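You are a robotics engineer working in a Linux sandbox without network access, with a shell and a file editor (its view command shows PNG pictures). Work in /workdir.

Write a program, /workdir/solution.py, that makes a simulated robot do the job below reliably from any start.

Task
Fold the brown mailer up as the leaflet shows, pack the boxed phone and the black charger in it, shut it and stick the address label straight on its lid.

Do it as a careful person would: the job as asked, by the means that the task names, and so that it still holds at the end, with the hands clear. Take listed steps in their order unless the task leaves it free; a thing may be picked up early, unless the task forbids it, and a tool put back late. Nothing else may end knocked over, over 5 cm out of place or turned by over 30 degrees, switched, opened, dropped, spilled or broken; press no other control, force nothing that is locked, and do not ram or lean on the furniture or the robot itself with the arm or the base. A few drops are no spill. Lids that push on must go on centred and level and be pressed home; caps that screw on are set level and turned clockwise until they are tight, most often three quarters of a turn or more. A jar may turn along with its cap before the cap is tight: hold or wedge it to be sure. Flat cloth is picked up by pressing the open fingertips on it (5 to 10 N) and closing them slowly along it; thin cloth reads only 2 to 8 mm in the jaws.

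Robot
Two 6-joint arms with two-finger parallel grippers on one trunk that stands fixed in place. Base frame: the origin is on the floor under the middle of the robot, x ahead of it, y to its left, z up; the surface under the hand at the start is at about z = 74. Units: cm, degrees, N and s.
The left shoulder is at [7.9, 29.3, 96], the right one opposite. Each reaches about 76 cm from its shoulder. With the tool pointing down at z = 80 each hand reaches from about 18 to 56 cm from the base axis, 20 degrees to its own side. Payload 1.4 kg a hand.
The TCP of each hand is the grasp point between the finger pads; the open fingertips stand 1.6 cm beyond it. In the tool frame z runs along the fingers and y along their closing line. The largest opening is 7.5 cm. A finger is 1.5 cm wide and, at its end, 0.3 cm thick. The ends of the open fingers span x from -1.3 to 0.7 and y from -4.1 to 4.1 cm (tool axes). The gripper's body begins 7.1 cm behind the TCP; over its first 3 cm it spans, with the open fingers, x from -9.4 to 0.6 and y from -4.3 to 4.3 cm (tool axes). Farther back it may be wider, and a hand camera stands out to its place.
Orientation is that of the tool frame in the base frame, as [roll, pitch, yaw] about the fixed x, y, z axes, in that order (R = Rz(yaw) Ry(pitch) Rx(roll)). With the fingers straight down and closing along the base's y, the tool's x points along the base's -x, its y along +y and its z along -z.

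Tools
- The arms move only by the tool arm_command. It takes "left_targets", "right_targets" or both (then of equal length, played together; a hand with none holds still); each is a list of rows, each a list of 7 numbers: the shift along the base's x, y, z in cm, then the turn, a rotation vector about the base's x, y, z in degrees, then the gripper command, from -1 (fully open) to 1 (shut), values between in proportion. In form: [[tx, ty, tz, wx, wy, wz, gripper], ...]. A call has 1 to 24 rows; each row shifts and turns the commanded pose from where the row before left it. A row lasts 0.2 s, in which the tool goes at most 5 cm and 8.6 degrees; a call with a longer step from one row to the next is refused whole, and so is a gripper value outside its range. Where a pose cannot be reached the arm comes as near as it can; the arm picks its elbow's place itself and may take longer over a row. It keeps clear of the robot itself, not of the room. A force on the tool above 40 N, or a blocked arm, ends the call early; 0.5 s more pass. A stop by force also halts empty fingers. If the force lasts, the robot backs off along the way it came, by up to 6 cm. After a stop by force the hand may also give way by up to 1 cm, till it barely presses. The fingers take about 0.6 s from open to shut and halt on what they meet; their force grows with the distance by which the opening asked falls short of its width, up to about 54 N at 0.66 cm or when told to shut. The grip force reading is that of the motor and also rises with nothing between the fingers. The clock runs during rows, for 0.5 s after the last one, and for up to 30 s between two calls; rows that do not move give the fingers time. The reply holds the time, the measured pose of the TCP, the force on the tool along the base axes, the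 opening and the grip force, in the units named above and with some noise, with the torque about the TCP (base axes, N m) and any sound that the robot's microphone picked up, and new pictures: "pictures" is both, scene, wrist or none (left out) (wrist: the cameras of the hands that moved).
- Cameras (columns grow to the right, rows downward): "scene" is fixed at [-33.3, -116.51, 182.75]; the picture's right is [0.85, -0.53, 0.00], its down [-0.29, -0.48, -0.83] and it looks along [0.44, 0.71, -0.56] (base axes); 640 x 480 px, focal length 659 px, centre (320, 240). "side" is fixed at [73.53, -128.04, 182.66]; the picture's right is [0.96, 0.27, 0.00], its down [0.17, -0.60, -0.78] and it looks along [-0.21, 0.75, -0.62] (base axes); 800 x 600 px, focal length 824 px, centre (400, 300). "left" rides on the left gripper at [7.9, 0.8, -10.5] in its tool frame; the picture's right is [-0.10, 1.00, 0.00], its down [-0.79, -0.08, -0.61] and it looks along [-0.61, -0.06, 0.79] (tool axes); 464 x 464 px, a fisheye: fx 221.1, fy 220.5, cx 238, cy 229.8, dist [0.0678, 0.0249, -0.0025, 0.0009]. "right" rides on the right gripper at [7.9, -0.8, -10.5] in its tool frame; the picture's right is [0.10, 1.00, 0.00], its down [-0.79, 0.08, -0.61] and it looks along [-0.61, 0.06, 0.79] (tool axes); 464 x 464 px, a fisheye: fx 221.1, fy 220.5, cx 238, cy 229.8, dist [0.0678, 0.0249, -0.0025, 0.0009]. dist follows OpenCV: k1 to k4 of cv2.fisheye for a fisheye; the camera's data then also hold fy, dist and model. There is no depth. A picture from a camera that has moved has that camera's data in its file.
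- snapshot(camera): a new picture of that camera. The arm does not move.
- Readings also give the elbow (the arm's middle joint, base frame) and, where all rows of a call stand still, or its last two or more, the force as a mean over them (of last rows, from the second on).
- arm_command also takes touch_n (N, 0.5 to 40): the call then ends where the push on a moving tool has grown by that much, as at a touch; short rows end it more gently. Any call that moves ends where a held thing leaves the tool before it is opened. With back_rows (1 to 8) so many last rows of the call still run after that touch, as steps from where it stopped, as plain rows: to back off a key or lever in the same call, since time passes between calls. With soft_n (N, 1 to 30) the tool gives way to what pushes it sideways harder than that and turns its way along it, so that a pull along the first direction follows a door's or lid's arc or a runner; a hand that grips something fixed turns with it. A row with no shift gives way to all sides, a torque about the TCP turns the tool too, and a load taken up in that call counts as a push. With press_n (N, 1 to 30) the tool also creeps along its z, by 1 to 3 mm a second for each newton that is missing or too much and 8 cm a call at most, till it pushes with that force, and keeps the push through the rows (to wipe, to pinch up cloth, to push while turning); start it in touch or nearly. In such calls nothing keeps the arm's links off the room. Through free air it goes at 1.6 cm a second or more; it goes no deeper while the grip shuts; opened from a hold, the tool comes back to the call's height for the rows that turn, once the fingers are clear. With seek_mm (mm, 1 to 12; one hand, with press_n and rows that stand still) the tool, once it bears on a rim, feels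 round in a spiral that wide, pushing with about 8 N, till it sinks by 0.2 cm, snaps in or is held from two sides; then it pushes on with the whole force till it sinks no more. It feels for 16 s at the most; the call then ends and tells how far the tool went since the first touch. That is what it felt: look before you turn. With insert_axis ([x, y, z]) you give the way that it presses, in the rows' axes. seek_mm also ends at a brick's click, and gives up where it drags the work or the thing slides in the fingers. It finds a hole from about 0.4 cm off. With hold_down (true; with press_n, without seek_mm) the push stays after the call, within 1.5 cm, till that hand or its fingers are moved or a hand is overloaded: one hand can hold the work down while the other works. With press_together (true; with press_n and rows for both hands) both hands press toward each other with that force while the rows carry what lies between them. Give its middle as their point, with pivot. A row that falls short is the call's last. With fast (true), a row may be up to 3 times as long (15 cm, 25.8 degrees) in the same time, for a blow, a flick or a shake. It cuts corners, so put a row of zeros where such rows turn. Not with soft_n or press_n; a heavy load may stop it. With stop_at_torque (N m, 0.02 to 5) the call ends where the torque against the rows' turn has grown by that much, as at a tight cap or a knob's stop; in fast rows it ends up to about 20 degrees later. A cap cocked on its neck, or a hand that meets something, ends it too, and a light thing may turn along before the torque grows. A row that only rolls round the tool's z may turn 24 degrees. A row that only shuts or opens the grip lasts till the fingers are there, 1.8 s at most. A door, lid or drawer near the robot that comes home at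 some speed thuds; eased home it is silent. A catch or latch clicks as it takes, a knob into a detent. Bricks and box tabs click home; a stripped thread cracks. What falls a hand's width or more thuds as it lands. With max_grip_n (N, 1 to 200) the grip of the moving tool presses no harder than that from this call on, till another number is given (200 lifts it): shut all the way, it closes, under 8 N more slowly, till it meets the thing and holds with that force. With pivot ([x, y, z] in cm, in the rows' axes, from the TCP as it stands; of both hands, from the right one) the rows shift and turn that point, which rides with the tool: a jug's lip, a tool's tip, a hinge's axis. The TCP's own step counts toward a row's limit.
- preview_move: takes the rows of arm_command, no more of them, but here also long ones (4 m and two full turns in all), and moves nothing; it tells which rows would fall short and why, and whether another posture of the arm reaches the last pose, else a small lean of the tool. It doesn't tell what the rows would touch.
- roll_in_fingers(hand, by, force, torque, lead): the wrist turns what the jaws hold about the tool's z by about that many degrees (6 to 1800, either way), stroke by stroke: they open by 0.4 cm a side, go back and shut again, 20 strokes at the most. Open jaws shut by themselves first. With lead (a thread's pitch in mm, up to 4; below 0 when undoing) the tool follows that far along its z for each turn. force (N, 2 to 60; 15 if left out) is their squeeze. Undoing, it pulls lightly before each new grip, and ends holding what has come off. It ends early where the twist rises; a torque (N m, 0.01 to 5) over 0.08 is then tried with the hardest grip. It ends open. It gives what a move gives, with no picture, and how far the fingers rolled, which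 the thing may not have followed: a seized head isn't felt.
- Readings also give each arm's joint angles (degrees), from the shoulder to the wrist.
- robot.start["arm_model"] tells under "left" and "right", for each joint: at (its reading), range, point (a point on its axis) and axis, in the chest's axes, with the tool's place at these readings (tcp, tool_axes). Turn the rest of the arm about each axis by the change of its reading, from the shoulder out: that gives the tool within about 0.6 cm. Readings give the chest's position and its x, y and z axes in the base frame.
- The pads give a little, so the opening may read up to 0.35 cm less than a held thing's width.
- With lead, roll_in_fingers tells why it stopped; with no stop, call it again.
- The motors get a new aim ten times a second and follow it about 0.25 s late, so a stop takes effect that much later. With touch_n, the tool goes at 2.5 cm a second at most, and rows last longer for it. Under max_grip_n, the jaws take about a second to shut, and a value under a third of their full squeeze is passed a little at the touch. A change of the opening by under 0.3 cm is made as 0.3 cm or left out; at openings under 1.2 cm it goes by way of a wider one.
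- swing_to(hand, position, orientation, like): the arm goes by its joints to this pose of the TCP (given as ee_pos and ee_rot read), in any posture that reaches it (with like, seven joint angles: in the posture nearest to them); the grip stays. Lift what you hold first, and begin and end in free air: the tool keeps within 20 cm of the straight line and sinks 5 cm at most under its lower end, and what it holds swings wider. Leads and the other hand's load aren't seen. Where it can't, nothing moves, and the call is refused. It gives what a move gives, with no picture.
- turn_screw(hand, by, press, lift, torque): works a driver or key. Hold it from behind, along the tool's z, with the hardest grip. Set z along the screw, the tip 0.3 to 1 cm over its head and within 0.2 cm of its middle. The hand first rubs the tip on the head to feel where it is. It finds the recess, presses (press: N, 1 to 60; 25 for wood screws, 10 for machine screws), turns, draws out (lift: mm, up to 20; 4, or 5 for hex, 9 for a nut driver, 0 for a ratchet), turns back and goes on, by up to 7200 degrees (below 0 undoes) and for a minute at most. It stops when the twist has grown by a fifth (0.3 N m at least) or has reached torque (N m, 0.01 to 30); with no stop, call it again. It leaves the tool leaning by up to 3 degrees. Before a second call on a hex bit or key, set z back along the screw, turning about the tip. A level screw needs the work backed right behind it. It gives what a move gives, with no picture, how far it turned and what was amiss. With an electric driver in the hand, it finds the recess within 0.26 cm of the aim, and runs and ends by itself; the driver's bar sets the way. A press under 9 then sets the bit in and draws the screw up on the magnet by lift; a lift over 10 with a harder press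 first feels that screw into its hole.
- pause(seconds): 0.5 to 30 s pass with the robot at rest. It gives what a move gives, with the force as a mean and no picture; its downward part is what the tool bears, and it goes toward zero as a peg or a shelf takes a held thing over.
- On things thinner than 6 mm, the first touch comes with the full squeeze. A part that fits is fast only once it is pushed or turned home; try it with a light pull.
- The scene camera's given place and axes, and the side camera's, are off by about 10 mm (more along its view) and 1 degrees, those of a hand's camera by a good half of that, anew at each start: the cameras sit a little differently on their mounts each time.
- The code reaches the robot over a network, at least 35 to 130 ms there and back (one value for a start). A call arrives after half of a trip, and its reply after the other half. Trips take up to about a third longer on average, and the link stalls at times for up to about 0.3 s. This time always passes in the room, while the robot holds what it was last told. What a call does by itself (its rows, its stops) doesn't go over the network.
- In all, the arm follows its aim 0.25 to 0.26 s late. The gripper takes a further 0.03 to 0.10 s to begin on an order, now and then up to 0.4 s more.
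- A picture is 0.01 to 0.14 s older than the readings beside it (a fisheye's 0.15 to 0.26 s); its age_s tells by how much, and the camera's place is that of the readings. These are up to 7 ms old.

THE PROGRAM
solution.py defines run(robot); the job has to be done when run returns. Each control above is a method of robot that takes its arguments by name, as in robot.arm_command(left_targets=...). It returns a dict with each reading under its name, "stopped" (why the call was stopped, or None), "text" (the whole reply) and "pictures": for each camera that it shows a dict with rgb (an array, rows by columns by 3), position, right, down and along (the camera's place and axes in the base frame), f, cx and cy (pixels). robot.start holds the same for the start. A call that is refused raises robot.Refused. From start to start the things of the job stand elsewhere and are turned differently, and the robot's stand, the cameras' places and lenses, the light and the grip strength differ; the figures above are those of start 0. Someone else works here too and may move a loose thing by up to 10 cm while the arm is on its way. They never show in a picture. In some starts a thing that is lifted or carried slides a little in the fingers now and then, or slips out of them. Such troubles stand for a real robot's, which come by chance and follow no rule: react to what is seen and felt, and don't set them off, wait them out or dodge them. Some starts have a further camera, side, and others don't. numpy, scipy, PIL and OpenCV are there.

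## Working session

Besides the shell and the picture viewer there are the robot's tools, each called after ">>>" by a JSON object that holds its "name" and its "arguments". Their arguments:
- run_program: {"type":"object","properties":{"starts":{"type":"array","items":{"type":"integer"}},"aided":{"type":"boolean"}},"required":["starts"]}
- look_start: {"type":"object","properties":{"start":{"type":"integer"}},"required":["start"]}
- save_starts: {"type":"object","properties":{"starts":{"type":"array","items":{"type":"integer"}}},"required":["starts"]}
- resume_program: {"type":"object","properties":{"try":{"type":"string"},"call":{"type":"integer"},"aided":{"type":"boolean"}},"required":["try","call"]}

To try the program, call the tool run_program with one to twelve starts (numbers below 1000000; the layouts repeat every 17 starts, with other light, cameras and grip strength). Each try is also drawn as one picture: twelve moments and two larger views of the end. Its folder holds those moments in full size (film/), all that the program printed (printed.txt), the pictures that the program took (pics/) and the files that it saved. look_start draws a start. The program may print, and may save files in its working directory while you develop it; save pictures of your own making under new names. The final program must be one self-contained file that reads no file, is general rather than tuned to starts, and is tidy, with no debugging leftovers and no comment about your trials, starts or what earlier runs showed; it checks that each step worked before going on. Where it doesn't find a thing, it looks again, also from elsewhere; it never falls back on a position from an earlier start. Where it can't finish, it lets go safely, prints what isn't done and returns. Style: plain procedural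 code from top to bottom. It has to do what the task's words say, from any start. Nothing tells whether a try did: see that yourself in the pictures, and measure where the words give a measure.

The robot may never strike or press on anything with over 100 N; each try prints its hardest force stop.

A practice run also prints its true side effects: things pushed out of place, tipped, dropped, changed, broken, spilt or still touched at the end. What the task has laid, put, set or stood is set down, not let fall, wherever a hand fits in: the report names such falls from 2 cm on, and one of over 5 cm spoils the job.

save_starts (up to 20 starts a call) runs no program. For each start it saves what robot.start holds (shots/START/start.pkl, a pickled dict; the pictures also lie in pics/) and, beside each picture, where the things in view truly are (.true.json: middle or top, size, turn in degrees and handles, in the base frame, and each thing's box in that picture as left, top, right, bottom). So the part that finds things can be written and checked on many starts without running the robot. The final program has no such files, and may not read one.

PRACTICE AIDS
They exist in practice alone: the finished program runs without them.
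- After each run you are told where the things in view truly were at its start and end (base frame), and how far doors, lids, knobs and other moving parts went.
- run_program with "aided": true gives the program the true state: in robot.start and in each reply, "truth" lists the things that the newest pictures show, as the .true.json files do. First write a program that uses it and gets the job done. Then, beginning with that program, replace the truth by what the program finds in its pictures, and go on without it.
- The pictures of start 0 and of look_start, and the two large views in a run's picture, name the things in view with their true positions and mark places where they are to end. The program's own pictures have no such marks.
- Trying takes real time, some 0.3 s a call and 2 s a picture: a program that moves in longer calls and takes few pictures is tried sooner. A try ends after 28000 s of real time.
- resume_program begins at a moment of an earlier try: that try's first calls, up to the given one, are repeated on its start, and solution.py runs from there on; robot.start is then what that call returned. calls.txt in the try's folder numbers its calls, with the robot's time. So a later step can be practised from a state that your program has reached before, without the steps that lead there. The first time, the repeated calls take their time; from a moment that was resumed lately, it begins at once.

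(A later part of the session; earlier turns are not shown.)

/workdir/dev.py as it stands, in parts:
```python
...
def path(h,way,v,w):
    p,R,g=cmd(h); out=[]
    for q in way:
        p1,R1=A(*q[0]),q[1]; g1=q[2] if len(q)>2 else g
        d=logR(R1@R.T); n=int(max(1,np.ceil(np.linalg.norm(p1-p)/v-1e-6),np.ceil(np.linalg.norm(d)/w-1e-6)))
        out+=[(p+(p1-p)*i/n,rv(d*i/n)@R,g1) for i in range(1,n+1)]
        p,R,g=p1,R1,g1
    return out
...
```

```bash
cd /workdir && cat src/p8_pack.py src/p8b_label.py
```

```text
from p7_fold import *


# ---------------------------------------------------------------- packing

def pack(name):
    """Carries the thing low to the box and lays it in, the charger on the phone. The hand leans away
    from the upright lid."""
    def pose(u, v, height, opening=0., forward=10.):
        return aim('right', (u, v, height + 0.93), lean(forward, tilt), OUT, opening)

    width = SIZE[name][1]
    floor = CARD + width * 0.08 + (SIZE['phone'][2] if name == 'charger' else 0)
    park('left')
    _, tilt, _ = pick(name, PACKING_TILTS)
    carry(pose(-1, 22, 0, forward=0))
    S.things[name] = lying(*true_pose('right')[0][:2], 90)
    if holding(name):
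        go('right', pose(-1, 21, 10), pose(-0.5, 0, 10), rest=1)
    if not holding(name):
        raise Trouble(f'the {name} slipped from the fingers')
    go('right', pose(0.3, 0, 6.5), pose(0.9, 0, floor + 0.8), pose(0.9, 0, floor), speed=1.2, rest=2)
    S.carried = None
    grip('right', width + 0.6)
    go('right', pose(0.2, 0, 7, width + 0.6), pose(-1.5, 0, 11, width + 0.6), speed=2)


def packed(name):
    """Looks inside the box for a patch of the phone's white or of the charger's black."""
    def patch_inside(view):
        light, brown, _ = view.tones.transpose(2, 0, 1)
        black = ramp(light, -0.35, -0.55) * ramp(brown, -0.2, -0.35) * ramp(brown, -1.4, -1.2)
        shade = patches(view)[1] if name == 'phone' else black
        return cv2.blur(sample(shade * view.open, project(view, inside)), (12, 12))[6:-6, 6:-6].max()

    look()
    u, v = np.mgrid[-5:5:0.25, -8.5:8.5:0.25]
    inside = S.mailer.origin + np.dstack([u, v, np.full_like(u, 2.5)]) @ S.mailer.axes.T
    return max(map(patch_inside, S.views)) > 0.55


# ---------------------------------------------------------------- shutting the lid

def lid_tilt():
    return fold('back') + fold('lid') - 90


def on_lid(lid, along, off=0., v=0.):
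    return vec(DEPTH, v, HEIGHT + CARD / 2) + rot_y(-lid) @ (off, 0, along)


def on_flap(lid, flap, along, off=0., v=0.):
    return on_lid(lid, LID_LENGTH, 0, v) + rot_y(-lid - flap) @ (off, 0, along)


def flap_pose(hand, lid, flap, opening=0., push=0., v=4.8):
    """Jaws round the flap, from over its free edge."""
    return aim(hand, on_flap(lid, flap, 2.8, 0, v), rot_y(-lid - flap) @ lean(0, 30), OUT, opening,
               force=rot_y(-lid) @ -UP * push)


def take_flap(hand):
    lid, flap = lid_tilt(), fold('flap')
    travel({hand: [flap_pose(hand, lid, flap + 5, 5, v=v) for v in (22, 4.8)]})
    grip(hand, 0, max_grip_n=200)
    if read_opening(hand) < 0.08:
        raise Trouble('the flap is not in the fingers')
    go(hand, flap_pose(hand, lid, flap + 5, push=4), speed=1, rest=1)


def fold_wing(hand):
    """The near finger sweeps the wing round, and the jaws pinch it flat on the lid."""
    def pose(angle, opening, push=0., radius=3.7, gap=0.7):
        c, s = cos_sin(angle)
        point = on_lid(lid, 5.85, 0.2 - radius * s + gap * c, WING_V + radius * c + gap * s)
        return aim(hand, point, lean(0, 58), OUT, opening, FRONT, vec(-c, -s, 0) * push)

    lid, start = lid_tilt(), max(fold(hand + ' wing'), 0)
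    take_flap(OTHER[hand])
    sweep = [(angle, np.interp(angle, (0, 20, 60, 80, 100, 120, 165), (2, 3, 6.5, 7, 7, 6, 2)),
              np.interp(angle, (0, 20, 100, 120, 165), (0, 1.5, 3, 3, 0))) for angle in np.linspace(start, 165, 11)]
    outside = pose(*sweep[0][:2], radius=8, gap=2.5)
    travel({hand: [above(outside, 6), outside, pose(*sweep[0][:2], gap=2.5)]})
    go(hand, *[pose(*step) for step in sweep], speed=0.9, rest=1, max_grip_n=200)
    go(hand, aim(hand, on_lid(lid, 5.85, v=5), lean(0, 58), OUT), speed=0.5, rest=4)
    go(hand, pose(165, 2), pose(140, 4.5), pose(120, 6.5), pose(90, OPEN), pose(70, OPEN), pose(60, OPEN, radius=8), speed=1.5)
    let_go(OTHER[hand])


def wing_stands(hand):
    name = hand + ' wing'
    return look([{name: 92}], {name: (0, 110), 'lid': (-10, 20)})[name] > 88


def straddle(lid, flap, tilt, along=4.2, gap=0.15, slack=0.):
    """The near fingertip on the flap and the far one, but for some slack, on the back of the lid."""
    span = (along * cos_sin(min(180 - flap, 90))[1] + CARD) / cos_sin(lid - tilt)[0]
    return aim('right', on_flap(lid, flap, along, gap), lean(tilt, 22), OUT, min(span + slack, OPEN), FRONT)


def follow(hand, way):
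    """Leads the fingertips through the poses one by one, making up for what they have lagged so far."""
    lead = 0
    for pose in way:
        go(hand, shifted(pose, lead), speed=1, rest=1)
        p, R = read_pose(hand)
        lead = np.clip(lead + 0.7 * (pose[0] - p + (pose[1] - R)[:, 2] * TIP), -2, 2)


def fold_flap():
    """Turns the flap in the jaws, no further than needed: its spring is what will keep the lid shut."""
    lid, flap = lid_tilt(), fold('flap')
    take_flap('right')
    for angles, push in ((np.linspace((lid, flap), (-10, 94), 11), 4), (np.linspace((-10, 94), (-2, 50), 6), 2)):
        go('right', *[flap_pose('right', *pair, push=push) for pair in angles[1:]], rest=1)
    let_go('right')


def flap_folded():
    return look([{'flap': 45}], {'flap': (0, 80), 'lid': (-10, 20)})['flap'] > 30


def tuck_flap():
    """The jaws straddle the flap's crease and squeeze the flap in while they bring the lid down.
    The far finger then holds the lid while the flap is let out against the front wall."""
    def holding_lid(angle, opening):
        return aim('right', on_lid(angle, 6, 0.3), lean(15, 22), OUT, opening, BACK)

    lid, flap = lid_tilt(), fold('flap')
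    ready = straddle(lid, flap, 12 + 0.25 * lid, gap=1.5, slack=2.5)
    travel({'right': [shifted(ready, vec(-3, -6, 1)), ready]})
    lid = np.clip(lid, 5, 42)
    way = [straddle(lid, angle, 8 + 0.25 * lid, slack=2.5 * ramp(angle, 115, 80)) for angle in (70, 90, 106)]
    way += [straddle(angle, 117, 8 + 0.25 * angle) for angle in np.linspace(lid, 42, 2 + int(42 - lid) // 10)[1:]]
    way += [straddle(48, 124, 21), straddle(55, 126, 25), straddle(63, 126, 28, 3.8), straddle(71, 118, 28, 3.1)]
    follow('right', way + [holding_lid(77, 5.5), holding_lid(82, 7)])
    go('right', holding_lid(70, 7), holding_lid(45, 7), speed=1)


def flap_tucked():
    folds = look([{'lid': 70, 'flap': 104}, {'lid': 38, 'flap': 58}], {'lid': (20, 92), 'flap': (40, 112)})
    return folds['lid'] > 58 and folds['flap'] + folds['lid'] > 158


def shut_lid():
    def pose(lid, push=0.):
        return aim('right', on_lid(lid, 8.5, 0.3), lean(15, 22), OUT, force=-UP * push)

    lid = lid_tilt()
    travel({'right': [above(pose(lid - 15), 6), pose(lid - 15)]})
    go('right', pose(lid), pose((lid + 90) / 2, 2), pose(90, 4), pose(90, 9), speed=0.7, rest=2)
    go('right', pose(90), pose(70), speed=0.7)


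def lid_shut():
    return look([{'lid': 91, 'flap': 88}], {'lid': (60, 96)})['lid'] > 86
from p8_pack import *


# ---------------------------------------------------------------- the label
# The label's near end sticks out from the feeder. The left hand takes it there, with the fingers
# lying along the label, and can lay it down only while they point to the right of straight ahead.

TAB = 3.07
HINGE = TAB - SIZE['label'][0] / 2
LAYING_HEADING = -27


def label_pose(label, opening=0., ahead=0., lift=0., twist=0.):
    """The left fingertips on the label's near end, which they bend up."""
    camera, turn, tilt = S.label_grasp
    c, s = cos_sin(tilt)
    point = label.origin + label.axes @ (HINGE - 1.5 * c + ahead, -2, 1.5 * s + lift)
    R = label.axes @ rot_x(twist) @ rot_y(tilt) @ rot_z(turn) @ tool_axes(BACK, camera)
    return goal('left', point, R, opening, give=4)


def room_left(command):
    """How far the left hand keeps from its joints' limits, the stand and the wall at the bench's end."""
    q = inverse('left', *command[:2], np.zeros(3))[0] + S.error['left'][:6]
    low, high = S.arm['left'].limits
    wall = table_grid(0, 1.)[0, S.wood[20:60].sum(0) > 12, 1].max() - 1
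    reach = max((command[0] + GRIPPER[:, :3] @ command[1].T)[:, 1] + GRIPPER[:, 3])
    return min(min(q - low) / 3, min(high - q) / 3, stand_gap(command), wall - reach)


def choose_label_grasp():
    """(side of the camera, turn, tilt) of the grasp that leaves the arm the most room."""
    label, merits = S.things['label'], {}
    for S.label_grasp in product((IN, OUT), (0, 8, 15, 22, 30), (38, 45, 52)):
        try:
            room = min(room_left(label_pose(label, ahead=-3)), room_left(label_pose(label, lift=1, twist=-16)))
        except Trouble:
            continue
        merits[S.label_grasp] = min(room, 4) - 0.08 * abs(S.label_grasp[1] - 15) - 0.08 * S.label_grasp[2]
    if not merits:
        raise Trouble('the label lies out of reach')
    S.label_grasp = max(merits, key=merits.get)


def turn_box():
    """Both hands squeeze the box by its sides and slide it to where the label can be laid on it."""
    def squeeze(gap, push=0.):
        return {hand: [aim(hand, (0, WIDTH + 0.4 + gap, 3.3), lean(15 - 0.6 * side * heading(S.mailer.axes), 32),
                           force=vec(0, -push, 0))] for hand, side in SIDE.items()}

    spot('label', 'left')
    choose_label_grasp()
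    start = vec(*S.mailer.origin[:2], heading(S.mailer.axes))
    end = vec(44, np.clip(start[1] + 3, -6, 3), LAYING_HEADING - S.label_grasp[1])
    travel({hand: [above(pose, 10), pose] for hand, (pose,) in squeeze(2.5).items()})
    move(squeeze(0), speed=1)
    for pose in np.linspace(start, end, 9):
        S.mailer.origin, S.mailer.axes = vec(*pose[:2], TABLE), rot_z(pose[2])
        move(squeeze(0, 7), speed=1, turn=4)
    move(squeeze(2.5), speed=1)


def box_turned():
    return lid_shut() and abs(heading(S.mailer.axes) + S.label_grasp[1] - LAYING_HEADING) < 10


def take_label():
    """Pinches the label's free end and peels it off the feeder with a twist."""
    label = spot('label', 'left')
    for _ in range(4):
        choose_label_grasp()
        travel({'left': [label_pose(label, 4.5, -1, 10), label_pose(label, 4.5, -3, 3)]})
        seen = find('label', photograph('left'))
        if seen.score < 0.4:
            rise('left', height=20)
            seen = spot('label', 'left')
        change = np.linalg.norm(seen.origin - label.origin)
        label = S.things['label'] = seen
        if change < 1.5 and true_pose('left')[0][2] < TABLE + 15:
            break
    travel({'left': [label_pose(label, 4.5, -3, -0.4)]})
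    go('left', label_pose(label, 4.5, 0, -0.4), speed=1, rest=1)
    grip('left', 0, max_grip_n=200)
    for twist in (-4, -8, -12, -16):
        go('left', label_pose(label, 0, 0.1, 0.8, twist), speed=0.7, rest=1)
    go('left', label_pose(label, 0, 0.3, 3, -8), label_pose(label, 0, 0.3, 8), speed=1.5)


def over_lid(u, v, height, push=0.):
    return aim('right', (u, v, HEIGHT + height), lean(-4, 18), OUT, force=-UP * push)


def lid_face(view):
    """The middle of the lid's top, as this very picture shows it."""
    box, _ = fit_mailer([view], S.mailer, vec(0.6, 0.6, 0.4, 1.5, 1.5, 2), np.full(6, 1e-3), {'lid': 1.5, 'back': 1.5})
    if box.match < 0.4:
        raise Trouble('the lid was not found')
    R, t = (frames[NAMES.index('lid')] for frames in panel_frames(box.origin, box.axes, box.folds))
    return SimpleNamespace(origin=t + R @ (LID_U + LID_LENGTH / 2, 0, -CARD / 2), axes=R @ rot_y(180))


def see_label(guess, bends):
    """The label near a guess, or None; its near end is bent up by one of the bends, in degrees."""
    view, (length, width, _), fits = photograph('right'), SIZE['label'], []
    white = patches(view)[1]
    for (c, s), u, v in product(map(cos_sin, bends), (0, -1, 1), (0, -1.2, 1.2)):
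        corners = np.array([(x, y, z) for y in (-width / 2, width / 2)
                            for x, z in ((HINGE - TAB * c, TAB * s), (HINGE, 0), (length / 2, 0))])
        start = SimpleNamespace(origin=guess.origin + guess.axes @ (u, v, 0), axes=guess.axes)
        fits.append(fit_outline(view, white, corners, start, vec(1, 1, 0.7, 4, 6, 5)))
    return max((fit for fit in fits if fit.match > 0.42), key=lambda fit: fit.match, default=None)


def see_held_label(guess):
    return see_label(guess, S.label_grasp[2] - vec(0, 10, 20))


def off_lid(height):
    """The label's place, or one above it."""
    return SimpleNamespace(origin=S.lid.origin + S.lid.axes @ (0, -1, height), axes=S.lid.axes)


def label_taken():
    """Brings the label over the lid, where the right camera can tell how it hangs."""
    waiting = moved(S.mailer, S.mailer.axes[:2, 1] * 12)
    travel({'left': [label_pose(waiting, lift=HEIGHT + 9)]})
    travel({'right': [over_lid(1.8, 0, 12), over_lid(1.8, 0, 7)]})
    S.lid = lid_face(photograph('right'))
    travel({'left': [label_pose(waiting, lift=HEIGHT + 3), label_pose(off_lid(3))]})
    guess = off_lid(2.5)
    guess.axes = guess.axes @ rot_y(10)
    S.label = see_held_label(guess)
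    return S.label is not None


def lay_label():
    """The right camera guides the label onto the lid. The right fingertips then pin it there,
    for its glue holds on to the left hand's lower finger."""
    if S.label is None and not label_taken():
        raise Trouble('the label is not in the fingers')
    label, S.label = S.label, None
    clearance = 0.7 + SIZE['label'][0] / 2 * max(-label.axes[2, 0], 0)
    for height in [clearance + 0.8] + [clearance] * 6:
        shift = (off_lid(height).origin - label.origin) @ S.lid.axes
        turn = rotvec(label.axes.T @ S.lid.axes)
        if (abs(shift) < (0.15, 0.6, 0.4)).all() and abs(turn[2]) < 1 and height == clearance:
            break
        shift, turn = S.lid.axes @ (shift * (0.8, 0.8, 0.9)), S.lid.axes @ (turn * (0.6, 0, 0.8))
        go('left', shifted(turned(S.command['left'], label.origin, turn), shift), speed=1, rest=2)
        label = see_held_label(SimpleNamespace(origin=label.origin + shift, axes=rot(turn) @ label.axes))
        if label is None:
            raise Trouble('the label was lost from sight')
    go('left', above(S.command['left'], -clearance), speed=0.4, rest=1)
    go('right', over_lid(1.8, -1, 1.5), over_lid(1.8, -1, 0), over_lid(1.8, -1, 0, 9), speed=0.6, rest=3)
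    grip('left', 1.5)
    go('left', shifted(S.command['left'], S.lid.axes[:, 0] * -3), speed=0.5, rest=1)
    go('left', shifted(S.command['left'], S.lid.axes[:, 0] * -1 + UP * 7), speed=1.5)
    go('right', over_lid(1.8, -1, 0), over_lid(1.8, -1, 3), speed=1.5)


def label_on_lid():
    travel({'left': [aim('left', *OUTLOOKS[-1], frame=ROOM)], 'right': [over_lid(0, 0, 9)]})
    S.lid = lid_face(photograph('right'))
    return see_label(off_lid(0), (0, 12, 24))


def press_label():
    for u, v in ((0, -1), (-3, -1), (-3, 2), (2.5, 2), (2.5, -4), (-3, -4)):
        go('right', over_lid(u, v, 2), over_lid(u, v, 0), over_lid(u, v, 0, 8), speed=1, rest=2)
        go('right', over_lid(u, v, 0), over_lid(u, v, 2), speed=1.5)


def label_straight():
    label = label_on_lid()
    return label and abs(heading(S.lid.axes.T @ label.axes)) < 6 and lid_shut()
```

```bash
cd /workdir && cat tmp/l.sh tmp/g.sh tmp/s.sh; ls runs | tail -15; bash tmp/l.sh 112_start109 200 | tail -40
```

```text
#!/bin/bash
# compact log summary: l.sh RUNprefix
for d in /workdir/runs/$1*; do echo "-- $(basename $d)"; grep -E '^==|LOOK|rouble|TROUBLE|STOP|SHORT|NOTE' $d/log.txt | sed 's/  */ /g' | cut -c1-${2:-230}; done
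#!/bin/bash
# g.sh RUN from to : compact film log
sed 's/  */ /g; s/\[ /[/g; s/ [a-z_]*:[0-9]*>/ /; s/(row [0-9]*: the arm would/(/' /workdir/runs/$1*/log.txt | sed -n ${2:-1},${3:-999}p | cut -c1-${4:-220}
#!/bin/bash
# s.sh RUN 'from-regex' 'keep-regex' N
sed -n "/$2/,\$p" /workdir/runs/$1*/log.txt | sed 's/  */ /g; s/\[ /[/g; s/ [a-z_]*:[0-9]*>/ /; s/ STOP stopped in row \([0-9]*\) (\(.\)[a-z]* hand).*/ STOP\1\2/; s/ (the readings.*//' | grep -E "$3" | head -${4:-30} | cut -c1-${5:-170}
109_start59
110_start59
111_start59
112_start102
112_start103
112_start104
112_start105
112_start106
112_start107
112_start108
112_start109
112_start111
112_start112
112_start116
112_start118
 LOOK find charger 0.85 [ 25.5 -23. ] 24 | T [28.2, -22.0, 75.0] 24.0 0
 LOOK find phone 0.89 [ 51.4 -14.9] 9 | T [52.8, -14.0, 74.8] 10.0 0
 LOOK find phone 0.9 [ 51.4 -15.1] 9 | T [52.8, -14.0, 74.8] 10.0 0
 LOOK find charger 0.72 [ 48.1 -27.9] 0 | T [50.5, -26.8, 75.0] 1.0 0
 LOOK find phone 0.9 [ 52.8 -18.9] 0 | T [54.3, -17.9, 74.8] 1.0 0
 LOOK 27.7,7.7,18 z-0.0 m0.75 0s | T M(28.9,8.1,19,t0) 
== 2 fold a back ear @89
 LOOK 27.8,7.7,18 z0.0 m0.74 1s rbe=94 | T M(28.9,8.2,19,t0) rbe=93
== 3 slide the blank to its place @103
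 LOOK 30.6,4.2,0 z-0.0 m0.71 0s rbe=90 | T M(31.9,4.8,1,t0) rbe=90
== 4 fold the other back ear @116
 LOOK 30.6,4.2,0 z-0.0 m0.71 1s lbe=92 rbe=90 | T M(31.8,4.7,1,t0) lbe=92 rbe=90
== 5 crease the back wall @130
 LOOK 31.1,4.3,0 z-0.0 m0.75 1s bk=20 lbe=92 rbe=92 | T M(32.3,4.8,1,t0) bw=20 lbe=92 rbe=90
== 6 lift the front wall @143
 LOOK 32.7,4.5,-5 z0.0 m0.67 1s tip=13 fw=36 lbe=92 rbe=91 | T M(34.0,5.1,-4,t13) bw=18 fw=36 lbe=92 rbe=90
== 7 fold the front wall @165
 LOOK 32.6,4.5,-5 z0.0 m0.67 3s tip=13 fw=95 lbe=92 lfe=-39 rbe=91 rfe=-38 | T M(34.0,5.0,-4,t13) bw=18 fw=93 lbe=92 lfe=-40 rbe=90 rfe=-40
== 8 fold the left front ear @193
 LOOK 32.3,4.5,-4 z0.0 m0.68 2s tip=14 fw=83 lbe=93 lfe=82 rbe=90 rfe=-38 | T M(33.8,5.0,-3,t14) bw=18 fw=81 lbe=92 lfe=82 rbe=90 rfe=-40
== 9 fold the right front ear @211
 LOOK 32.2,4.4,-4 z0.0 m0.69 2s tip=15 fw=79 lbe=93 lfe=82 rbe=90 rfe=85 | T M(33.7,4.9,-3,t15) bw=18 fw=77 lbe=92 lfe=82 rbe=90 rfe=85
== 10 roll the right side in @229
 LOOK 38.1,0.5,-4 z-0.0 m0.67 1s bk=89 fw=77 lbe=92 lfe=79 rbe=89 rfe=86 | T M(39.2,1.3,-3,t0) bw=90 fw=77 lbe=94 lfe=82 rbe=88 rfe=85
 LOOK 37.8,0.5,-3 z-0.0 m0.58 1s bk=90 fw=88 lbe=95 lfe=74 rbe=93 rfe=89 rl=99 rr=79 rw=91 | T M(39.3,1.5,-2,t0) bw=90 fw=83 lbe=94 lfe=82 rbe=90 rfe=90 riw=101 row=90 rwt=78
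== 11 roll the left side in @295
#301 fold_side:303>raise_side:260 L[-1.4 24.5 13.6] w0.00 g37 F[-1 0 0] STOP stopped in row 6 (left hand): the held thing left the tool; the commanded pose is now the 
#319 fold_side:304>roll_side:286 L[-2.5 9.7 0.6] w2.77 g1 F[0 0 0] STOP stopped in row 2 (left hand): the force on the tool passed its limit at 40 N (the readings 
Trouble trying to roll the left side in: stopped in row 2 (left hand): the force on the tool passed its limit at 40 N (the readings are from after the stop); the commanded pose is now the measured one
 LOOK 38.1,0.6,-4 z0.0 m0.60 1s bk=87 fw=84 lbe=95 lfe=80 ll=59 lr=48 lw=49 rbe=90 rfe=90 rl=98 rr=82 rw=90 | T M(39.5,1.2,-3,t0) bw=82 fw=82 lbe=89 lfe=88 liw=67 low=51 lwt=43 rbe=90 rfe=90 riw=113 r
#335 fold_side:304>roll_side:286 L[-1.4 9.2 3.4] w2.77 g1 F[ 1 -1 0] STOP stopped in row 3 (left hand): the held thing left the tool; the commanded pose is now the 
 LOOK 38.5,0.6,-5 z0.0 m0.62 1s bk=88 fw=83 lbe=95 lfe=79 ll=57 lr=44 lw=50 rbe=90 rfe=90 rl=98 rr=82 rw=90 | T M(39.9,1.4,-4,t0) bw=81 fw=82 lbe=89 lfe=88 liw=73 low=52 lwt=27 rbe=90 rfe=90 riw=116 r
#393 fold_side:304>roll_side:286 L[-2. 9.8 0.6] w2.39 g0 F[-2 0 1] STOP stopped in row 2 (left hand): the force on the tool passed its limit at 40 N (the readings 
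Trouble trying to roll the left side in: stopped in row 2 (left hand): the force on the tool passed its limit at 40 N (the readings are from after the stop); the commanded pose is now the measured one
 LOOK 38.9,0.5,-6 z0.0 m0.65 1s bk=80 fw=83 lbe=95 lfe=81 ll=56 lr=45 lw=50 rbe=90 rfe=90 rl=98 rr=82 rw=90 | T M(40.3,1.3,-5,t0) bw=81 fw=82 lbe=87 lfe=89 liw=75 low=53 lwt=26 rbe=90 rfe=90 riw=118 r
#408 fold_side:304>roll_side:286 L[-1.3 8.9 2. ] w1.94 g1 F[0 0 0] STOP stopped in row 7 (left hand): the held thing left the tool; the commanded pose is now the 
#433 fold_side:304>roll_side:286 L[-2. 9.6 0.6] w2.81 g0 F[ 0 -1 1] STOP stopped in row 2 (left hand): the force on the tool passed its limit at 40 N (the readings 
Trouble trying to roll the left side in: stopped in row 2 (left hand): the force on the tool passed its limit at 40 N (the readings are from after the stop); the commanded pose is now the measured one
 LOOK 39.4,0.4,-7 z0.0 m0.65 1s bk=82 fw=83 lbe=95 lfe=79 ll=56 lr=45 lw=50 rbe=90 rfe=90 rl=98 rr=82 rw=90 | T M(40.7,1.1,-6,t0) bw=82 fw=82 lbe=89 lfe=87 liw=75 low=53 lwt=27 rbe=90 rfe=90 riw=120 r
TROUBLE failed four times run:125
```

```bash
cd /workdir && cat src/p3_see.py | sed -n 1,275p
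```

```text
from p2_arm import *


# ---------------------------------------------------------------- cameras

def project(view, points):
    """Pixels of points given in the base frame."""
    X = (points - view.position) @ view.axes
    radius = np.hypot(X[..., 0], X[..., 1]) + 1e-9
    angle = np.minimum(np.arctan2(radius, X[..., 2]), 1.4)
    bent = angle * np.polyval(view.lens, angle ** 2)
    return view.centre + view.focal * X[..., :2] * (bent / radius)[..., None]


def rays(view, pixels):
    xy = (np.asarray(pixels, float) - view.centre) / view.focal
    bent = np.linalg.norm(xy, axis=-1, keepdims=True) + 1e-9
    angle = bent
    for _ in range(12):
        angle = bent / np.polyval(view.lens, angle ** 2)
    return np.concatenate([np.sin(angle) * xy / bent, np.cos(angle)], -1) @ view.axes.T


def sample(image, pixels):
    flat = pixels.reshape(len(pixels), -1, 2).astype(np.float32)
    values = cv2.remap(image, flat[..., 0], flat[..., 1], cv2.INTER_LINEAR)
    return values.reshape(pixels.shape[:-1] + image.shape[2:])


def disc(radius):
    return cv2.getStructuringElement(cv2.MORPH_ELLIPSE, (2 * radius + 1,) * 2)


def ramp(x, low, high):
    return np.clip((x - low) / (high - low), 0, 1)


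def table_grid(height, cell):
    """Points over the bench; rows run along x and columns along y."""
    xs, ys = np.arange(0, 100, cell), np.arange(-75, 75, cell)
    return np.stack(np.broadcast_arrays(xs[:, None], ys[None], TABLE + height), -1)


def make_view(picture):
    """A hand camera's picture as brightness, brownness and greenness against the bench's wood, all
    logarithmic. `open` is where the hand itself is not; `clear` leaves out other dark things too."""
    u, _, vt = np.linalg.svd(np.array([picture['right'], picture['down'], picture['along']]).T)
    view = SimpleNamespace(
        position=vec(*picture['position']), axes=u @ vt, centre=vec(picture['cx'], picture['cy']),
        focal=vec(picture['f'], picture['fy']), lens=[*picture['dist'][::-1], 1])
    log = np.log(cv2.GaussianBlur(picture['rgb'].astype(np.float32), (0, 0), 0.7) + 4)
    tones = np.dstack([log.mean(2), log[..., 0] - log[..., 2], log[..., 1] - log[..., 2]])
    smooth = cv2.GaussianBlur(tones, (0, 0), 1.5)
    view.open = np.zeros(log.shape[:2], np.float32)
    cv2.circle(view.open[4:-4, 4:-4], np.round(view.centre - 4).astype(int), round(1.22 * picture['f']), 1, -1)
    pixels = project(view, table_grid(0, 1.)[20:70, 35:125])
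    bench = sample(smooth, pixels)[sample(view.open, pixels) > 0.9]
    bench = bench[bench[:, 0] > np.percentile(bench[:, 0], 90) - 0.7]
    wood = np.median(bench[abs(bench[:, 1] - np.percentile(bench[:, 1], 80)) < 0.08], 0)
    view.tones, smooth = tones - wood, smooth - wood
    dark = ((smooth[..., 0] < -0.55) & (smooth[..., 1] < -0.35)).astype(np.uint8)
    view.clear = view.open * (1 - cv2.dilate(cv2.morphologyEx(dark, cv2.MORPH_OPEN, disc(3)), disc(3)))
    return view


# ---------------------------------------------------------------- the mailer's shape
# Mailer frame: origin on the table under the middle of the base, u toward the lid, v to the left.
# The base and the back wall both hinge on the crease between them, which stays on the table.

CARD = 0.3
DEPTH, WIDTH, HEIGHT = 5.39, 9.83, 6.48
EAR_V, WING_V, LID_LENGTH = 9.5, 8.68, 10.52
LID_U = DEPTH + HEIGHT


def symmetric(half, flip):
    return half + [(flip[0] * u, flip[1] * v) for u, v in half[::-1]]


def mailer_panels():
    """name: (parent, direction from the crease outward, distance of the crease, outline)."""
    about_u, about_v = (1, -1), (-1, 1)
    ear = [(5.7, EAR_V), (5.7, 14.2), (6.1, 14.6), (10.1, 14.6), (11.55, 12.1), (11.7, EAR_V)]
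    wing = [(12.2, WING_V), (12.45, 10.0), (13.35, 11.5), (14.7, 12.9), (16.5, 14.27), (19.75, 14.27),
            (21.7, WING_V)]
    panels = {
        'base': (None, (-1, 0), -DEPTH, symmetric([(-DEPTH, WIDTH), (DEPTH, WIDTH)], about_u)),
        'front': ('base', (-1, 0), DEPTH, symmetric(
            [(-DEPTH, EAR_V), (-LID_U, EAR_V), (-LID_U, 1.1), (-11.1, 0.8), (-10.8, 0.01)], about_u)),
        'back': (None, (1, 0), DEPTH, symmetric([(DEPTH, EAR_V), (LID_U, EAR_V)], about_u)),
        'lid': ('back', (1, 0), LID_U, symmetric([(LID_U, WING_V), (22.39, WING_V)], about_u)),
        'flap': ('lid', (1, 0), 22.39, symmetric([(22.39, 8.3), (27.0, 8.15), (27.9, 7.6), (28.25, 6.7)], about_u)),
    }
    for hand, side in SIDE.items():
        for name, parent, crease, outline in (
                ('front ear', 'front', EAR_V, [(-u, v) for u, v in ear]),
                ('back ear', 'back', EAR_V, ear),
                ('wing', 'lid', WING_V, wing),
                ('wall', 'base', WIDTH, symmetric([(DEPTH, WIDTH), (DEPTH, 16.33)], about_v)),
                ('rim', hand + ' wall', 16.33, symmetric([(5.0, 16.33), (5.0, 17.0)], about_v)),
                ('liner', hand + ' rim', 17.0, symmetric([(5.0, 17.0), (4.75, 23.42)], about_v))):
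            panels[f'{hand} {name}'] = (parent, (0, side), crease, [(u, side * v) for u, v in outline])
    return panels


PANELS = mailer_panels()
NAMES = list(PANELS)


def hangs_on(name, ancestor):
    return name is not None and (name == ancestor or hangs_on(PANELS[name][0], ancestor))


CARRIED = {ancestor: np.array([hangs_on(name, ancestor) for name in NAMES]) for ancestor in NAMES}


def panel_map():
    """Which panel lies where in the flat blank, 20 cells to the cm; -1 where there is none."""
    cells = np.full((1200, 1200), -1, np.int16)
    for index, (_, _, _, outline) in enumerate(PANELS.values()):
        cv2.fillPoly(cells, [np.round((np.array(outline)[:, ::-1] + 30) * 320).astype(np.int32)], index, shift=4)
    return cells


PANEL_MAP = panel_map()


def panel_at(flat):
    cell = np.clip(np.round((flat[..., :2] + 30) * 20), 0, 1199).astype(int)
    return PANEL_MAP[cell[..., 0], cell[..., 1]]


def mailer_edges():
    """Short pieces of all edges: (panel, middle, half tangent, outward normal, is a crease)."""
    def on_crease(index, point):
        _, out, crease, _ = PANELS[NAMES[index]]
        return index >= 0 and abs(point[:2] @ out - crease) < 0.01

    pieces = []
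    for index, (_, _, _, outline) in enumerate(PANELS.values()):
        corners = np.c_[outline, np.zeros(len(outline))]
        for a, b in zip(corners, np.roll(corners, -1, 0)):
            count = int(round(np.linalg.norm(b - a) / 1.3))
            out = unit(np.cross(b - a, UP)) * np.sign(cv2.contourArea(corners[:, :2].astype(np.float32), True))
            for k in range(count):
                middle = a + (b - a) * (k + 0.5) / count
                if on_crease(index, middle) or not on_crease(panel_at(middle + 0.1 * out), middle):
                    pieces.append((index, middle, (b - a) / count / 2, out, on_crease(index, middle)))
    for u in (-3.4, -2.3, 2.3, 3.4):
        for v, out in ((8.9, 1), (9.45, -1), (-8.9, -1), (-9.45, 1)):
            pieces.append((0, vec(u, v, 0), vec(0.5, 0, 0), vec(0, out, 0), False))
    return [np.array(column) for column in zip(*pieces)]


EDGES = mailer_edges()


def panel_frames(origin, axes, folds):
    """Turn and shift that take each panel from the flat blank to its place."""
    frames = {None: (axes, origin + axes[:, 2] * CARD / 2)}
    for name, (parent, out, crease, _) in PANELS.items():
        R, t = frames[parent]
        out = vec(*out, 0)
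        turn = rot(vec(out[1], -out[0], 0) * folds.get(name, 0))
        frames[name] = (R @ turn, t + R @ (out - turn @ out) * crease)
    return np.array([frames[n][0] for n in NAMES]), np.array([frames[n][1] for n in NAMES])


def placed_edges(origin, axes, folds, eye):
    """The pieces of the mailer's edges that show from a point: (panel, middle, half tangent, normal)."""
    R, t = panel_frames(origin, axes, folds)
    panel, middle, half, out, crease = EDGES
    middle, half, out = (np.einsum('nij,nj->ni', R[panel], x) for x in (middle, half, out))
    middle = middle + t[panel]
    sight = unit(eye - middle)
    facing = np.sum(sight * R[panel, :, 2], 1)
    lift = R[panel, :, 2] * (np.sign(facing) * CARD / 2)[:, None]
    folded = np.array([abs(folds.get(name, 0)) > 45 for name in NAMES])[panel]
    near = ~crease | folded
    far = ~crease & (np.sum(sight * out, 1) > 0.25)
    pick = np.r_[np.flatnonzero(near), np.flatnonzero(far)]
    points = np.r_[(middle + lift * ~crease[:, None])[near], (middle - lift)[far]]
    local, eyes = np.einsum('pnj,pji->pni', points - t[:, None], R), np.einsum('pj,pji->pi', eye - t, R)[:, None]
    share = local[..., 2] / (local[..., 2] - eyes[..., 2] + 1e-9)
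    hidden = (panel_at(local + share[..., None] * (eyes - local)) == np.arange(len(NAMES))[:, None])
    hidden &= (share > 0) & (share < 1) & (abs(local[..., 2]) > 0.2)
    shown = ~hidden.any(0)
    return panel[pick][shown], points[shown], half[pick][shown], out[pick][shown]


# ---------------------------------------------------------------- fitting edges

CHANCE = 0.35  # an edge backed less than this counts against a guess


def edge_marks(view, points, halves, reach, patch=None):
    """Where the picture has edges across each piece, up to `reach` pixels off. Given the image of
    a patch, only where that ends, to the left of the pieces."""
    pixels = project(view, points)
    along = project(view, points + halves) - pixels
    normals = unit(along[:, ::-1] * (1, -1))
    steps = np.arange(-reach - 2, reach + 3)
    grid = (pixels[:, None, None] + normals[:, None, None] * steps[:, None, None]
            + along[:, None, None] * np.linspace(-0.8, 0.8, 5)[:, None])
    profile = sample(view.tones if patch is None else patch, grid).mean(2)
    fall = profile[:, :-2] - profile[:, 2:]
    slope = np.hypot(0.5 * fall[..., 0], 0.9 * fall[..., 1]) if patch is None else np.maximum(0.15 * fall, 0)
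    before, here, after = slope[:, :-2], slope[:, 1:-1], slope[:, 2:]
    clear = sample(view.clear if patch is None else view.open, grid[:, 2:-2, 2]) > 0.5
    strength = np.where((here > before) & (here >= after) & clear, here ** 2 / (here ** 2 + 0.03 ** 2), 0)
    offsets = steps[2:-2] + np.clip((after - before) / (4 * here - 2 * before - 2 * after + 1e-9), -0.5, 0.5)
    weight = clear[:, reach] * np.clip(np.linalg.norm(along, axis=1) / 2 - 0.2, 0, 1)
    return normals, offsets, strength * weight[:, None] ** 0.5, weight


def pose_jacobian(view, points, normals, pivot):
    """How far each piece moves across itself, in pixels, per cm of shift and degree of turn."""
    pixels = project(view, points)
    shift = np.stack([np.sum((project(view, points + 0.01 * e) - pixels) * normals, 1) * 100 for e in np.eye(3)], 1)
    return np.c_[shift, np.radians(np.cross(points - pivot, shift))]


def pull_to_edges(J, offsets, strength, information, gap, widths):
    """The step that best lays the pieces on edges, given a prior that is `gap` away."""
    step = np.zeros(J.shape[1])
    for width in widths:
        weight = strength * np.exp(-0.5 * ((offsets - (J @ step)[:, None]) / width) ** 2)
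        total = weight.sum(1)
        aim = (weight * offsets).sum(1) / (total + 1e-9)
        trust = total / (total + 0.2) / (2 * width) ** 2
        firmness = (J.T * trust) @ J + information
        step = np.linalg.solve(firmness, (J.T * trust) @ aim + information @ gap)
    return step, firmness


def support(offsets, strength, width=1.0):
    return (strength * np.exp(-0.5 * (offsets / width) ** 2)).max(1)


def fit_mailer(views, mailer, pose_slack, camera_slack, fold_slack=None, reach=14):
    """Lays the mailer's edges on those in the pictures. The slacks say how far its pose, each
    camera's pose and the named folds may be off. Returns the mailer and the adjusted views."""
    fold_slack = fold_slack or {}
    free = 6 + len(fold_slack)
    information = np.diag(np.r_[pose_slack, list(fold_slack.values()), np.tile(camera_slack, len(views))] ** -2.)
    views = [SimpleNamespace(**vars(view)) for view in views]
    origin, axes, folds = mailer.origin, mailer.axes, dict(mailer.folds)
    total = np.zeros(len(information))
    for width, last in ((reach / 2.2, reach / 6), (reach / 5, 1.1), (1.3, 0.8), (0.8, 0.8)):
        R, t = panel_frames(origin, axes, folds)
        blocks = []
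        for k, view in enumerate(views):
            panel, points, halves, _ = placed_edges(origin, axes, folds, view.position)
            normals, offsets, strength, weight = edge_marks(view, points, halves, int(2.2 * width + 1.5))
            J = np.zeros((len(points), len(total)))
            J[:, :6] = pose_jacobian(view, points, normals, origin)
            J[:, free + 6 * k:free + 6 * k + 6] = -pose_jacobian(view, points, normals, view.position)
            for column, name in enumerate(fold_slack, 6):
                index, (out_u, out_v), crease = NAMES.index(name), *PANELS[name][1:3]
                hinge, axis = t[index] + R[index] @ vec(out_u, out_v, 0) * crease, R[index] @ vec(out_v, -out_u, 0)
                J[:, column] = np.radians(np.sum(np.cross(axis, points - hinge) * J[:, :3], 1)) * CARRIED[name][panel]
            blocks.append((J, offsets, strength, weight))
        J, offsets, strength, weight = map(np.concatenate, zip(*blocks))
        step, firmness = pull_to_edges(J, offsets, strength, information, -total, np.geomspace(width, last, 6))
        total += step
        origin, axes = origin + step[:3], rot(step[3:6]) @ axes
        for name, change in zip(fold_slack, step[6:]):
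            folds[name] = folds.get(name, 0) + change
        for view, change in zip(views, step[free:].reshape(-1, 6)):
            view.position, view.axes = view.position + change[:3], rot(change[3:]) @ view.axes
    backing = support(offsets, strength)
    return SimpleNamespace(
        origin=origin, axes=axes, folds=folds, firmness=firmness, score=weight @ (backing - CHANCE),
        match=weight @ backing / (weight.sum() + 1e-9), seen=weight.sum()), views
```

```bash
cd /workdir && for r in 109 103 107; do echo "-- $r"; bash tmp/s.sh 112_start$r '^== 10' 'roll_side|square|LOOK|==' 34 200; done
```

```text
-- 109
== 10 roll the right side in @229
 LOOK 38.1,0.5,-4 z-0.0 m0.67 1s bk=89 fw=77 lbe=92 lfe=79 rbe=89 rfe=86 | T M(39.2,1.3,-3,t0) bw=90 fw=77 lbe=94 lfe=82 rbe=88 rfe=85
#245 square_front_wall:228 R[-8.9 4.9 5.2] w0.00 g38 F[0 0 2] 
#246 square_front_wall:229 R[-4.5 5.6 5.1] w0.00 g39 F[-4 -3 1] 
#247 square_front_wall:230 R[-8.7 5.3 10.2] w0.00 g38 F[-1 -2 -3] 
#253 roll_side:280 R[-2.1 7.7 4.5] w6.16 g1 F[-1 0 1] 
#254 roll_side:283 R[-1.4 8. 2.6] w3.91 g0 F[-2 -2 3] 
#255 roll_side:286 R[-1.4 9.2 2.2] w0.87 g51 F[0 0 5] 
#256 roll_side:288 R[-1.4 9.3 2.1] w1.41 g7 F[0 -1 3] 
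#257 roll_side:289 R[-1.4 9.3 2.1] w1.41 g6 F[0 1 2] 
#258 roll_side:292 R[-1.5 9.2 2. ] w1.41 g7 F[1 -1 8] 
#259 roll_side:292 R[-1.7 9.3 1.3] w1.41 g7 F[1 1 10] 
#260 roll_side:286 R[-2.2 8.8 0.8] w2.81 g0 F[-2 0 1] 
#261 roll_side:286 R[-2.3 9.5 0.9] w0.87 g45 F[1 1 -1] 
#262 roll_side:288 R[-2.1 9.5 1.1] w1.33 g4 F[1 2 0] 
#263 roll_side:289 R[-2.2 9.7 1.1] w0.91 g14 F[2 1 1] 
#264 roll_side:292 R[-2.5 9.6 0.9] w0.91 g14 F[1 1 3] 
#265 roll_side:292 R[-2.8 9.7 0.6] w0.91 g13 F[1 2 13] 
#266 roll_side:286 R[-3.1 10.1 0.3] w2.81 g0 F[0 -2 4] 
#267 roll_side:286 R[-2. 9.4 0.9] w0.84 g51 F[1 2 0] 
#268 roll_side:286 R[-2. 9.4 0.9] w0.84 g51 F[1 2 0] 
#269 roll_side:288 R[-1.8 9.3 1.5] w1.25 g0 F[1 1 -1] 
#270 roll_side:289 R[-1.8 9.4 1.5] w0.87 g30 F[1 0 0] 
#271 roll_side:292 R[-1.9 9.4 1.3] w0.87 g28 F[1 1 5] 
#272 roll_side:292 R[-1.9 9.4 1.3] w0.87 g29 F[0 0 8] 
#273 roll_side:286 R[-1.7 9.3 0.9] w0.84 g51 F[2 1 -1] 
#274 roll_side:286 R[-1.7 9.3 0.9] w0.84 g51 F[1 3 -1] 
#275 roll_side:288 R[-1.7 9.2 1.4] w1.25 g0 F[1 1 -1] 
#276 roll_side:289 R[-1.7 9.3 1.4] w0.87 g30 F[2 2 0] 
#277 roll_side:292 R[-1.8 9.3 1.3] w0.87 g30 F[0 0 5] 
#278 roll_side:292 R[-2.2 9.3 0.8] w0.87 g30 F[-2 0 20] 
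#279 roll_side:286 R[-2.9 9.9 0.3] w2.77 g0 F[0 -1 6] 
#280 roll_side:286 R[-1.8 8.9 0.8] w1.86 g0 F[2 1 -2] 
#281 roll_side:286 R[-1.9 9.2 0.8] w0.84 g52 F[1 2 -1] 
-- 103
== 10 roll the right side in @247
 LOOK 38.9,-0.2,-1 z-0.0 m0.61 1s bk=87 fw=79 lbe=91 lfe=84 rbe=90 rfe=83 | T M(39.4,-0.9,-3,t0) bw=87 fw=80 lbe=91 lfe=84 rbe=90 rfe=85
#263 square_front_wall:228 R[-9.1 5. 5.3] w0.00 g44 F[0 0 0] 
#264 square_front_wall:229 R[-4.5 5.4 5.2] w0.00 g44 F[-3 -1 1] 
#265 square_front_wall:230 R[-8.7 5.2 10.2] w0.00 g44 F[0 -1 -2] 
#271 roll_side:280 R[-1.8 8.6 5.5] w6.11 g0 F[-5 -11 9] 
#272 roll_side:283 R[0.9 7.4 6.5] w3.84 g0 F[-7 -10 22] 
#273 roll_side:286 R[1.9 5.4 7.3] w0.00 g0 F[0 0 2] STOP11r
 LOOK 39.5,3.8,-3 z0.0 m0.54 13s bk=88 fw=85 lbe=87 lfe=86 rbe=90 rfe=88 rl=46 rr=41 rw=37 | T M(39.6,3.1,-5,t0) bw=87 fw=90 lbe=102 lfe=84 rbe=92 rfe=95 row=84 rwt=54
#279 square_front_wall:228 R[-9. 4.8 5.3] w0.00 g0 F[0 0 1] 
#280 square_front_wall:229 R[-4.8 5.6 5. ] w0.00 g0 F[-4 -2 2] 
#281 square_front_wall:230 R[-8.6 5.1 10. ] w0.00 g0 F[0 0 -1] 
#287 roll_side:280 R[-1.6 7.6 5.2] w6.13 g1 F[0 -3 5] 
#288 roll_side:283 R[-1.5 8.4 2.6] w3.66 g0 F[-2 -2 2] 
#289 roll_side:286 R[-1.4 9.3 2.1] w0.86 g53 F[0 0 4] 
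#290 roll_side:288 R[-1.4 9.3 2. ] w1.27 g0 F[0 1 1] 
#291 roll_side:289 R[-1.5 9.4 1.9] w0.89 g31 F[0 0 0] click, click 
 LOOK 39.1,3.5,-1 z0.1 m0.58 1s bk=86 fw=93 lbe=97 lfe=79 rbe=91 rfe=88 rl=98 rr=80 rw=91 | T M(40.0,3.0,-3,t1) bw=87 fw=91 lbe=100 lfe=84 rbe=90 rfe=90 riw=98 row=90 rwt=81
== 11 roll the left side in @301
#312 roll_side:280 L[-2.1 8. 4.4] w6.10 g1 F[2 2 1] 
#313 roll_side:283 L[-1.7 8.5 2.3] w3.92 g1 F[-2 1 3] 
#314 roll_side:286 L[-1.4 9.5 2. ] w0.85 g59 F[1 0 6] 
#315 roll_side:288 L[-1.5 9.5 1.9] w1.25 g0 F[1 -1 2] 
#316 roll_side:289 L[-1.6 9.5 1.9] w0.88 g33 F[0 0 1] 
#317 roll_side:292 L[-1.7 9.5 1.7] w0.86 g33 F[0 1 8] 
#318 roll_side:292 L[-1.8 9.4 1.5] w0.86 g33 F[-1 1 14] 
#319 roll_side:286 L[-2.2 9.4 0.8] w2.77 g0 F[0 1 0] 
#320 roll_side:286 L[-1.9 9.6 1. ] w0.84 g59 F[2 -2 1] click, click 
 LOOK 39.4,3.6,-0 z0.0 m0.57 1s bk=87 fw=92 lbe=89 lfe=92 ll=98 lr=79 lw=90 rbe=90 rfe=90 rl=98 rr=82 rw=90 | T M(40.4,2.7,-2,t0) bw=89 fw=89 lbe=90 lfe=90 liw=99 low=90 lwt=80 rbe=90 rfe=90 riw=104 r
== 12 pack the phone @330
 LOOK find phone 0.89 [40. -35.] 0 | T [39.7, -35.7, 74.8] -2.0 0
 LOOK find phone 0.9 [40. -34.9] 0 | T [39.7, -35.7, 74.8] -2.0 0
 LOOK 39.0,3.2,0 z0.1 m0.54 10s bk=88 fw=93 lbe=90 lfe=90 ll=98 lr=82 lw=90 rbe=90 rfe=90 rl=98 rr=82 rw=90 | T M(39.9,2.4,-2,t0) bw=89 fw=89 lbe=90 lfe=90 liw=99 low=90 lwt=80 rbe=90 rfe=90 riw=103 r
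== 13 pack the charger @350
-- 107
== 10 roll the right side in @235
 LOOK 37.8,0.1,-3 z-0.0 m0.64 1s bk=87 fw=85 lbe=90 lfe=79 rbe=89 rfe=95 | T M(36.6,-0.1,-3,t0) bw=88 fw=81 lbe=92 lfe=85 rbe=90 rfe=93
#251 square_front_wall:228 R[-8.9 4.8 5.4] w0.00 g38 F[0 0 1] 
#252 square_front_wall:229 R[-4.3 5.2 5.3] w0.00 g38 F[-4 -1 0] 
#253 square_front_wall:230 R[-8.6 5.1 10.4] w0.00 g38 F[0 0 0] 
#259 roll_side:280 R[-1.7 7.6 5.1] w6.17 g0 F[-1 -1 2] 
#260 roll_side:283 R[-1.1 7.7 2.9] w3.90 g0 F[-1 -1 2] 
#261 roll_side:286 R[-1.2 8.9 2. ] w0.87 g51 F[2 3 3] 
#262 roll_side:288 R[-1.4 9.1 1.9] w1.27 g0 F[1 2 0] 
#263 roll_side:289 R[-1.5 9.1 1.9] w0.90 g25 F[0 2 0] 
#264 roll_side:292 R[-1.5 9.2 1.9] w0.90 g24 F[0 1 8] 
#265 roll_side:292 R[-1.6 9.3 1.9] w0.90 g25 F[0 0 15] click, click 
 LOOK 38.3,0.4,-1 z-0.0 m0.61 1s bk=89 fw=91 lbe=87 lfe=79 rbe=93 rfe=89 rl=98 rr=80 rw=92 | T M(37.3,0.4,-2,t0) bw=89 fw=89 lbe=92 lfe=85 rbe=90 rfe=90 riw=99 row=90 rwt=80
== 11 roll the left side in @275
#285 roll_side:280 L[-1.9 8.1 4.6] w6.10 g0 F[-1 2 0] 
#286 roll_side:283 L[-1.4 8.7 2.5] w3.68 g1 F[-2 2 3] 
#287 roll_side:286 L[-1.1 9.8 2.1] w0.86 g41 F[1 0 4] 
#288 roll_side:288 L[-1.2 9.6 2.1] w1.36 g6 F[0 0 1] 
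#289 roll_side:289 L[-1.2 9.6 2.1] w1.36 g5 F[0 0 1] 
#290 roll_side:292 L[-1.2 9.6 2. ] w1.36 g5 F[1 0 7] 
#291 roll_side:292 L[-2. 9.9 0.5] w0.88 g30 F[3 -1 6] click, click 
 LOOK 38.4,0.9,-2 z0.0 m0.58 1s bk=89 fw=91 lbe=92 lfe=83 ll=98 lr=80 lw=91 rbe=90 rfe=90 rl=98 rr=82 rw=90 | T M(37.6,0.3,-2,t0) bw=89 fw=89 lbe=90 lfe=90 liw=99 low=90 lwt=80 rbe=90 rfe=90 riw=99 ro
== 12 pack the phone @301
 LOOK find phone 0.89 [46.6 -31. ] 0 | T [45.0, -31.4, 74.8] -1.0 0
 LOOK find phone 0.89 [46.7 -31. ] 0 | T [45.0, -31.4, 74.8] -1.0 0
 LOOK 38.0,0.3,-0 z0.0 m0.55 9s bk=88 fw=93 lbe=90 lfe=90 ll=98 lr=82 lw=90 rbe=90 rfe=90 rl=98 rr=82 rw=90 | T M(37.1,0.0,-1,t0) bw=89 fw=89 lbe=90 lfe=90 liw=99 low=90 lwt=80 rbe=90 rfe=90 riw=98 ro
== 13 pack the charger @321
 LOOK find charger 0.7 [32.7 -29.7] 20 | T [30.5, -30.1, 75.0] -158.0 0
 LOOK find charger 0.81 [32.8 -29.6] 23 | T [30.5, -30.1, 75.0] -158.0 0
 LOOK 38.1,0.3,-1 z0.0 m0.57 0s bk=89 fw=92 lbe=90 lfe=90 ll=98 lr=82 lw=90 rbe=90 rfe=90 rl=98 rr=82 rw=90 | T M(37.1,0.0,-1,t0) bw=89 fw=89 lbe=90 lfe=90 liw=99 low=90 lwt=80 rbe=90 rfe=90 riw=98 ro
== 14 fold the left wing @341
 LOOK 38.0,0.2,-1 z-0.0 m0.59 1s bk=90 fw=92 lbe=90 lfe=90 ll=98 lr=82 lw=90 lw=94 rbe=90 rfe=90 rl=98 rr=82 rw=90 | T M(37.0,0.0,-1,t0) bw=90 fw=89 lbe=90 lfe=90 liw=99 llw=93 low=90 lwt=81 rbe=90 rf
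== 15 fold the right wing @356
 LOOK 37.9,0.4,-1 z0.0 m0.60 1s bk=90 fw=92 lbe=90 lfe=90 ll=98 lr=82 lw=90 lw=94 rbe=90 rfe=90 rl=98 rr=82 rw=90 rw=91 | T M(37.0,0.0,-2,t0) bw=90 fw=90 lbe=90 lfe=90 liw=99 llw=93 low=90 lwt=81 rbe=
```

```bash
cd /workdir && cat > solution.py <<'E'
import sys; sys.path.insert(0,'/workdir')
import harness
from harness import *
def run(robot):
    harness.run(robot, until=10, film=(10,), resume='112_start109', split=(3,'roll_side:280','roll_side:283','square_front_wall:229','square_front_wall:230','raise_side:262','raise_side:264'))
E
grep -n "go(hand, pose(100\|go(hand, pose(195\|go('right', pose(1.5)\|go(hand, pose(58" src/p7_fold.py; sed -n 226,232p runs/112_start109/calls.txt | cut -c1-150
```

```text
229:    go('right', pose(1.5), pose(0.3, 2), pose(0, 4), speed=0.8, rest=1)
264:    go(hand, pose(58, 11.3, 48, 3.5), pose(74, 10.9, 52, 6), speed=1.2)
280:    go(hand, pose(100, 4.3, 55, 2), pose(120, 4, 55, 3), pose(135, 3.8, 52, 3), pose(150, 3.8, 46, 3),
283:    go(hand, pose(195, 5.2, 22, 2, 1), pose(210, 5.7, 12, 1.5), pose(225, 5.7, 5, 1, -1), pose(240, 5.6, 0, 0, -2),
226 373.5 s arm_command
227 373.6 s snapshot
228 373.7 s snapshot
229 376.4 s pause
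230 378.2 s arm_command
231 379.8 s arm_command
232 381.4 s arm_command
```

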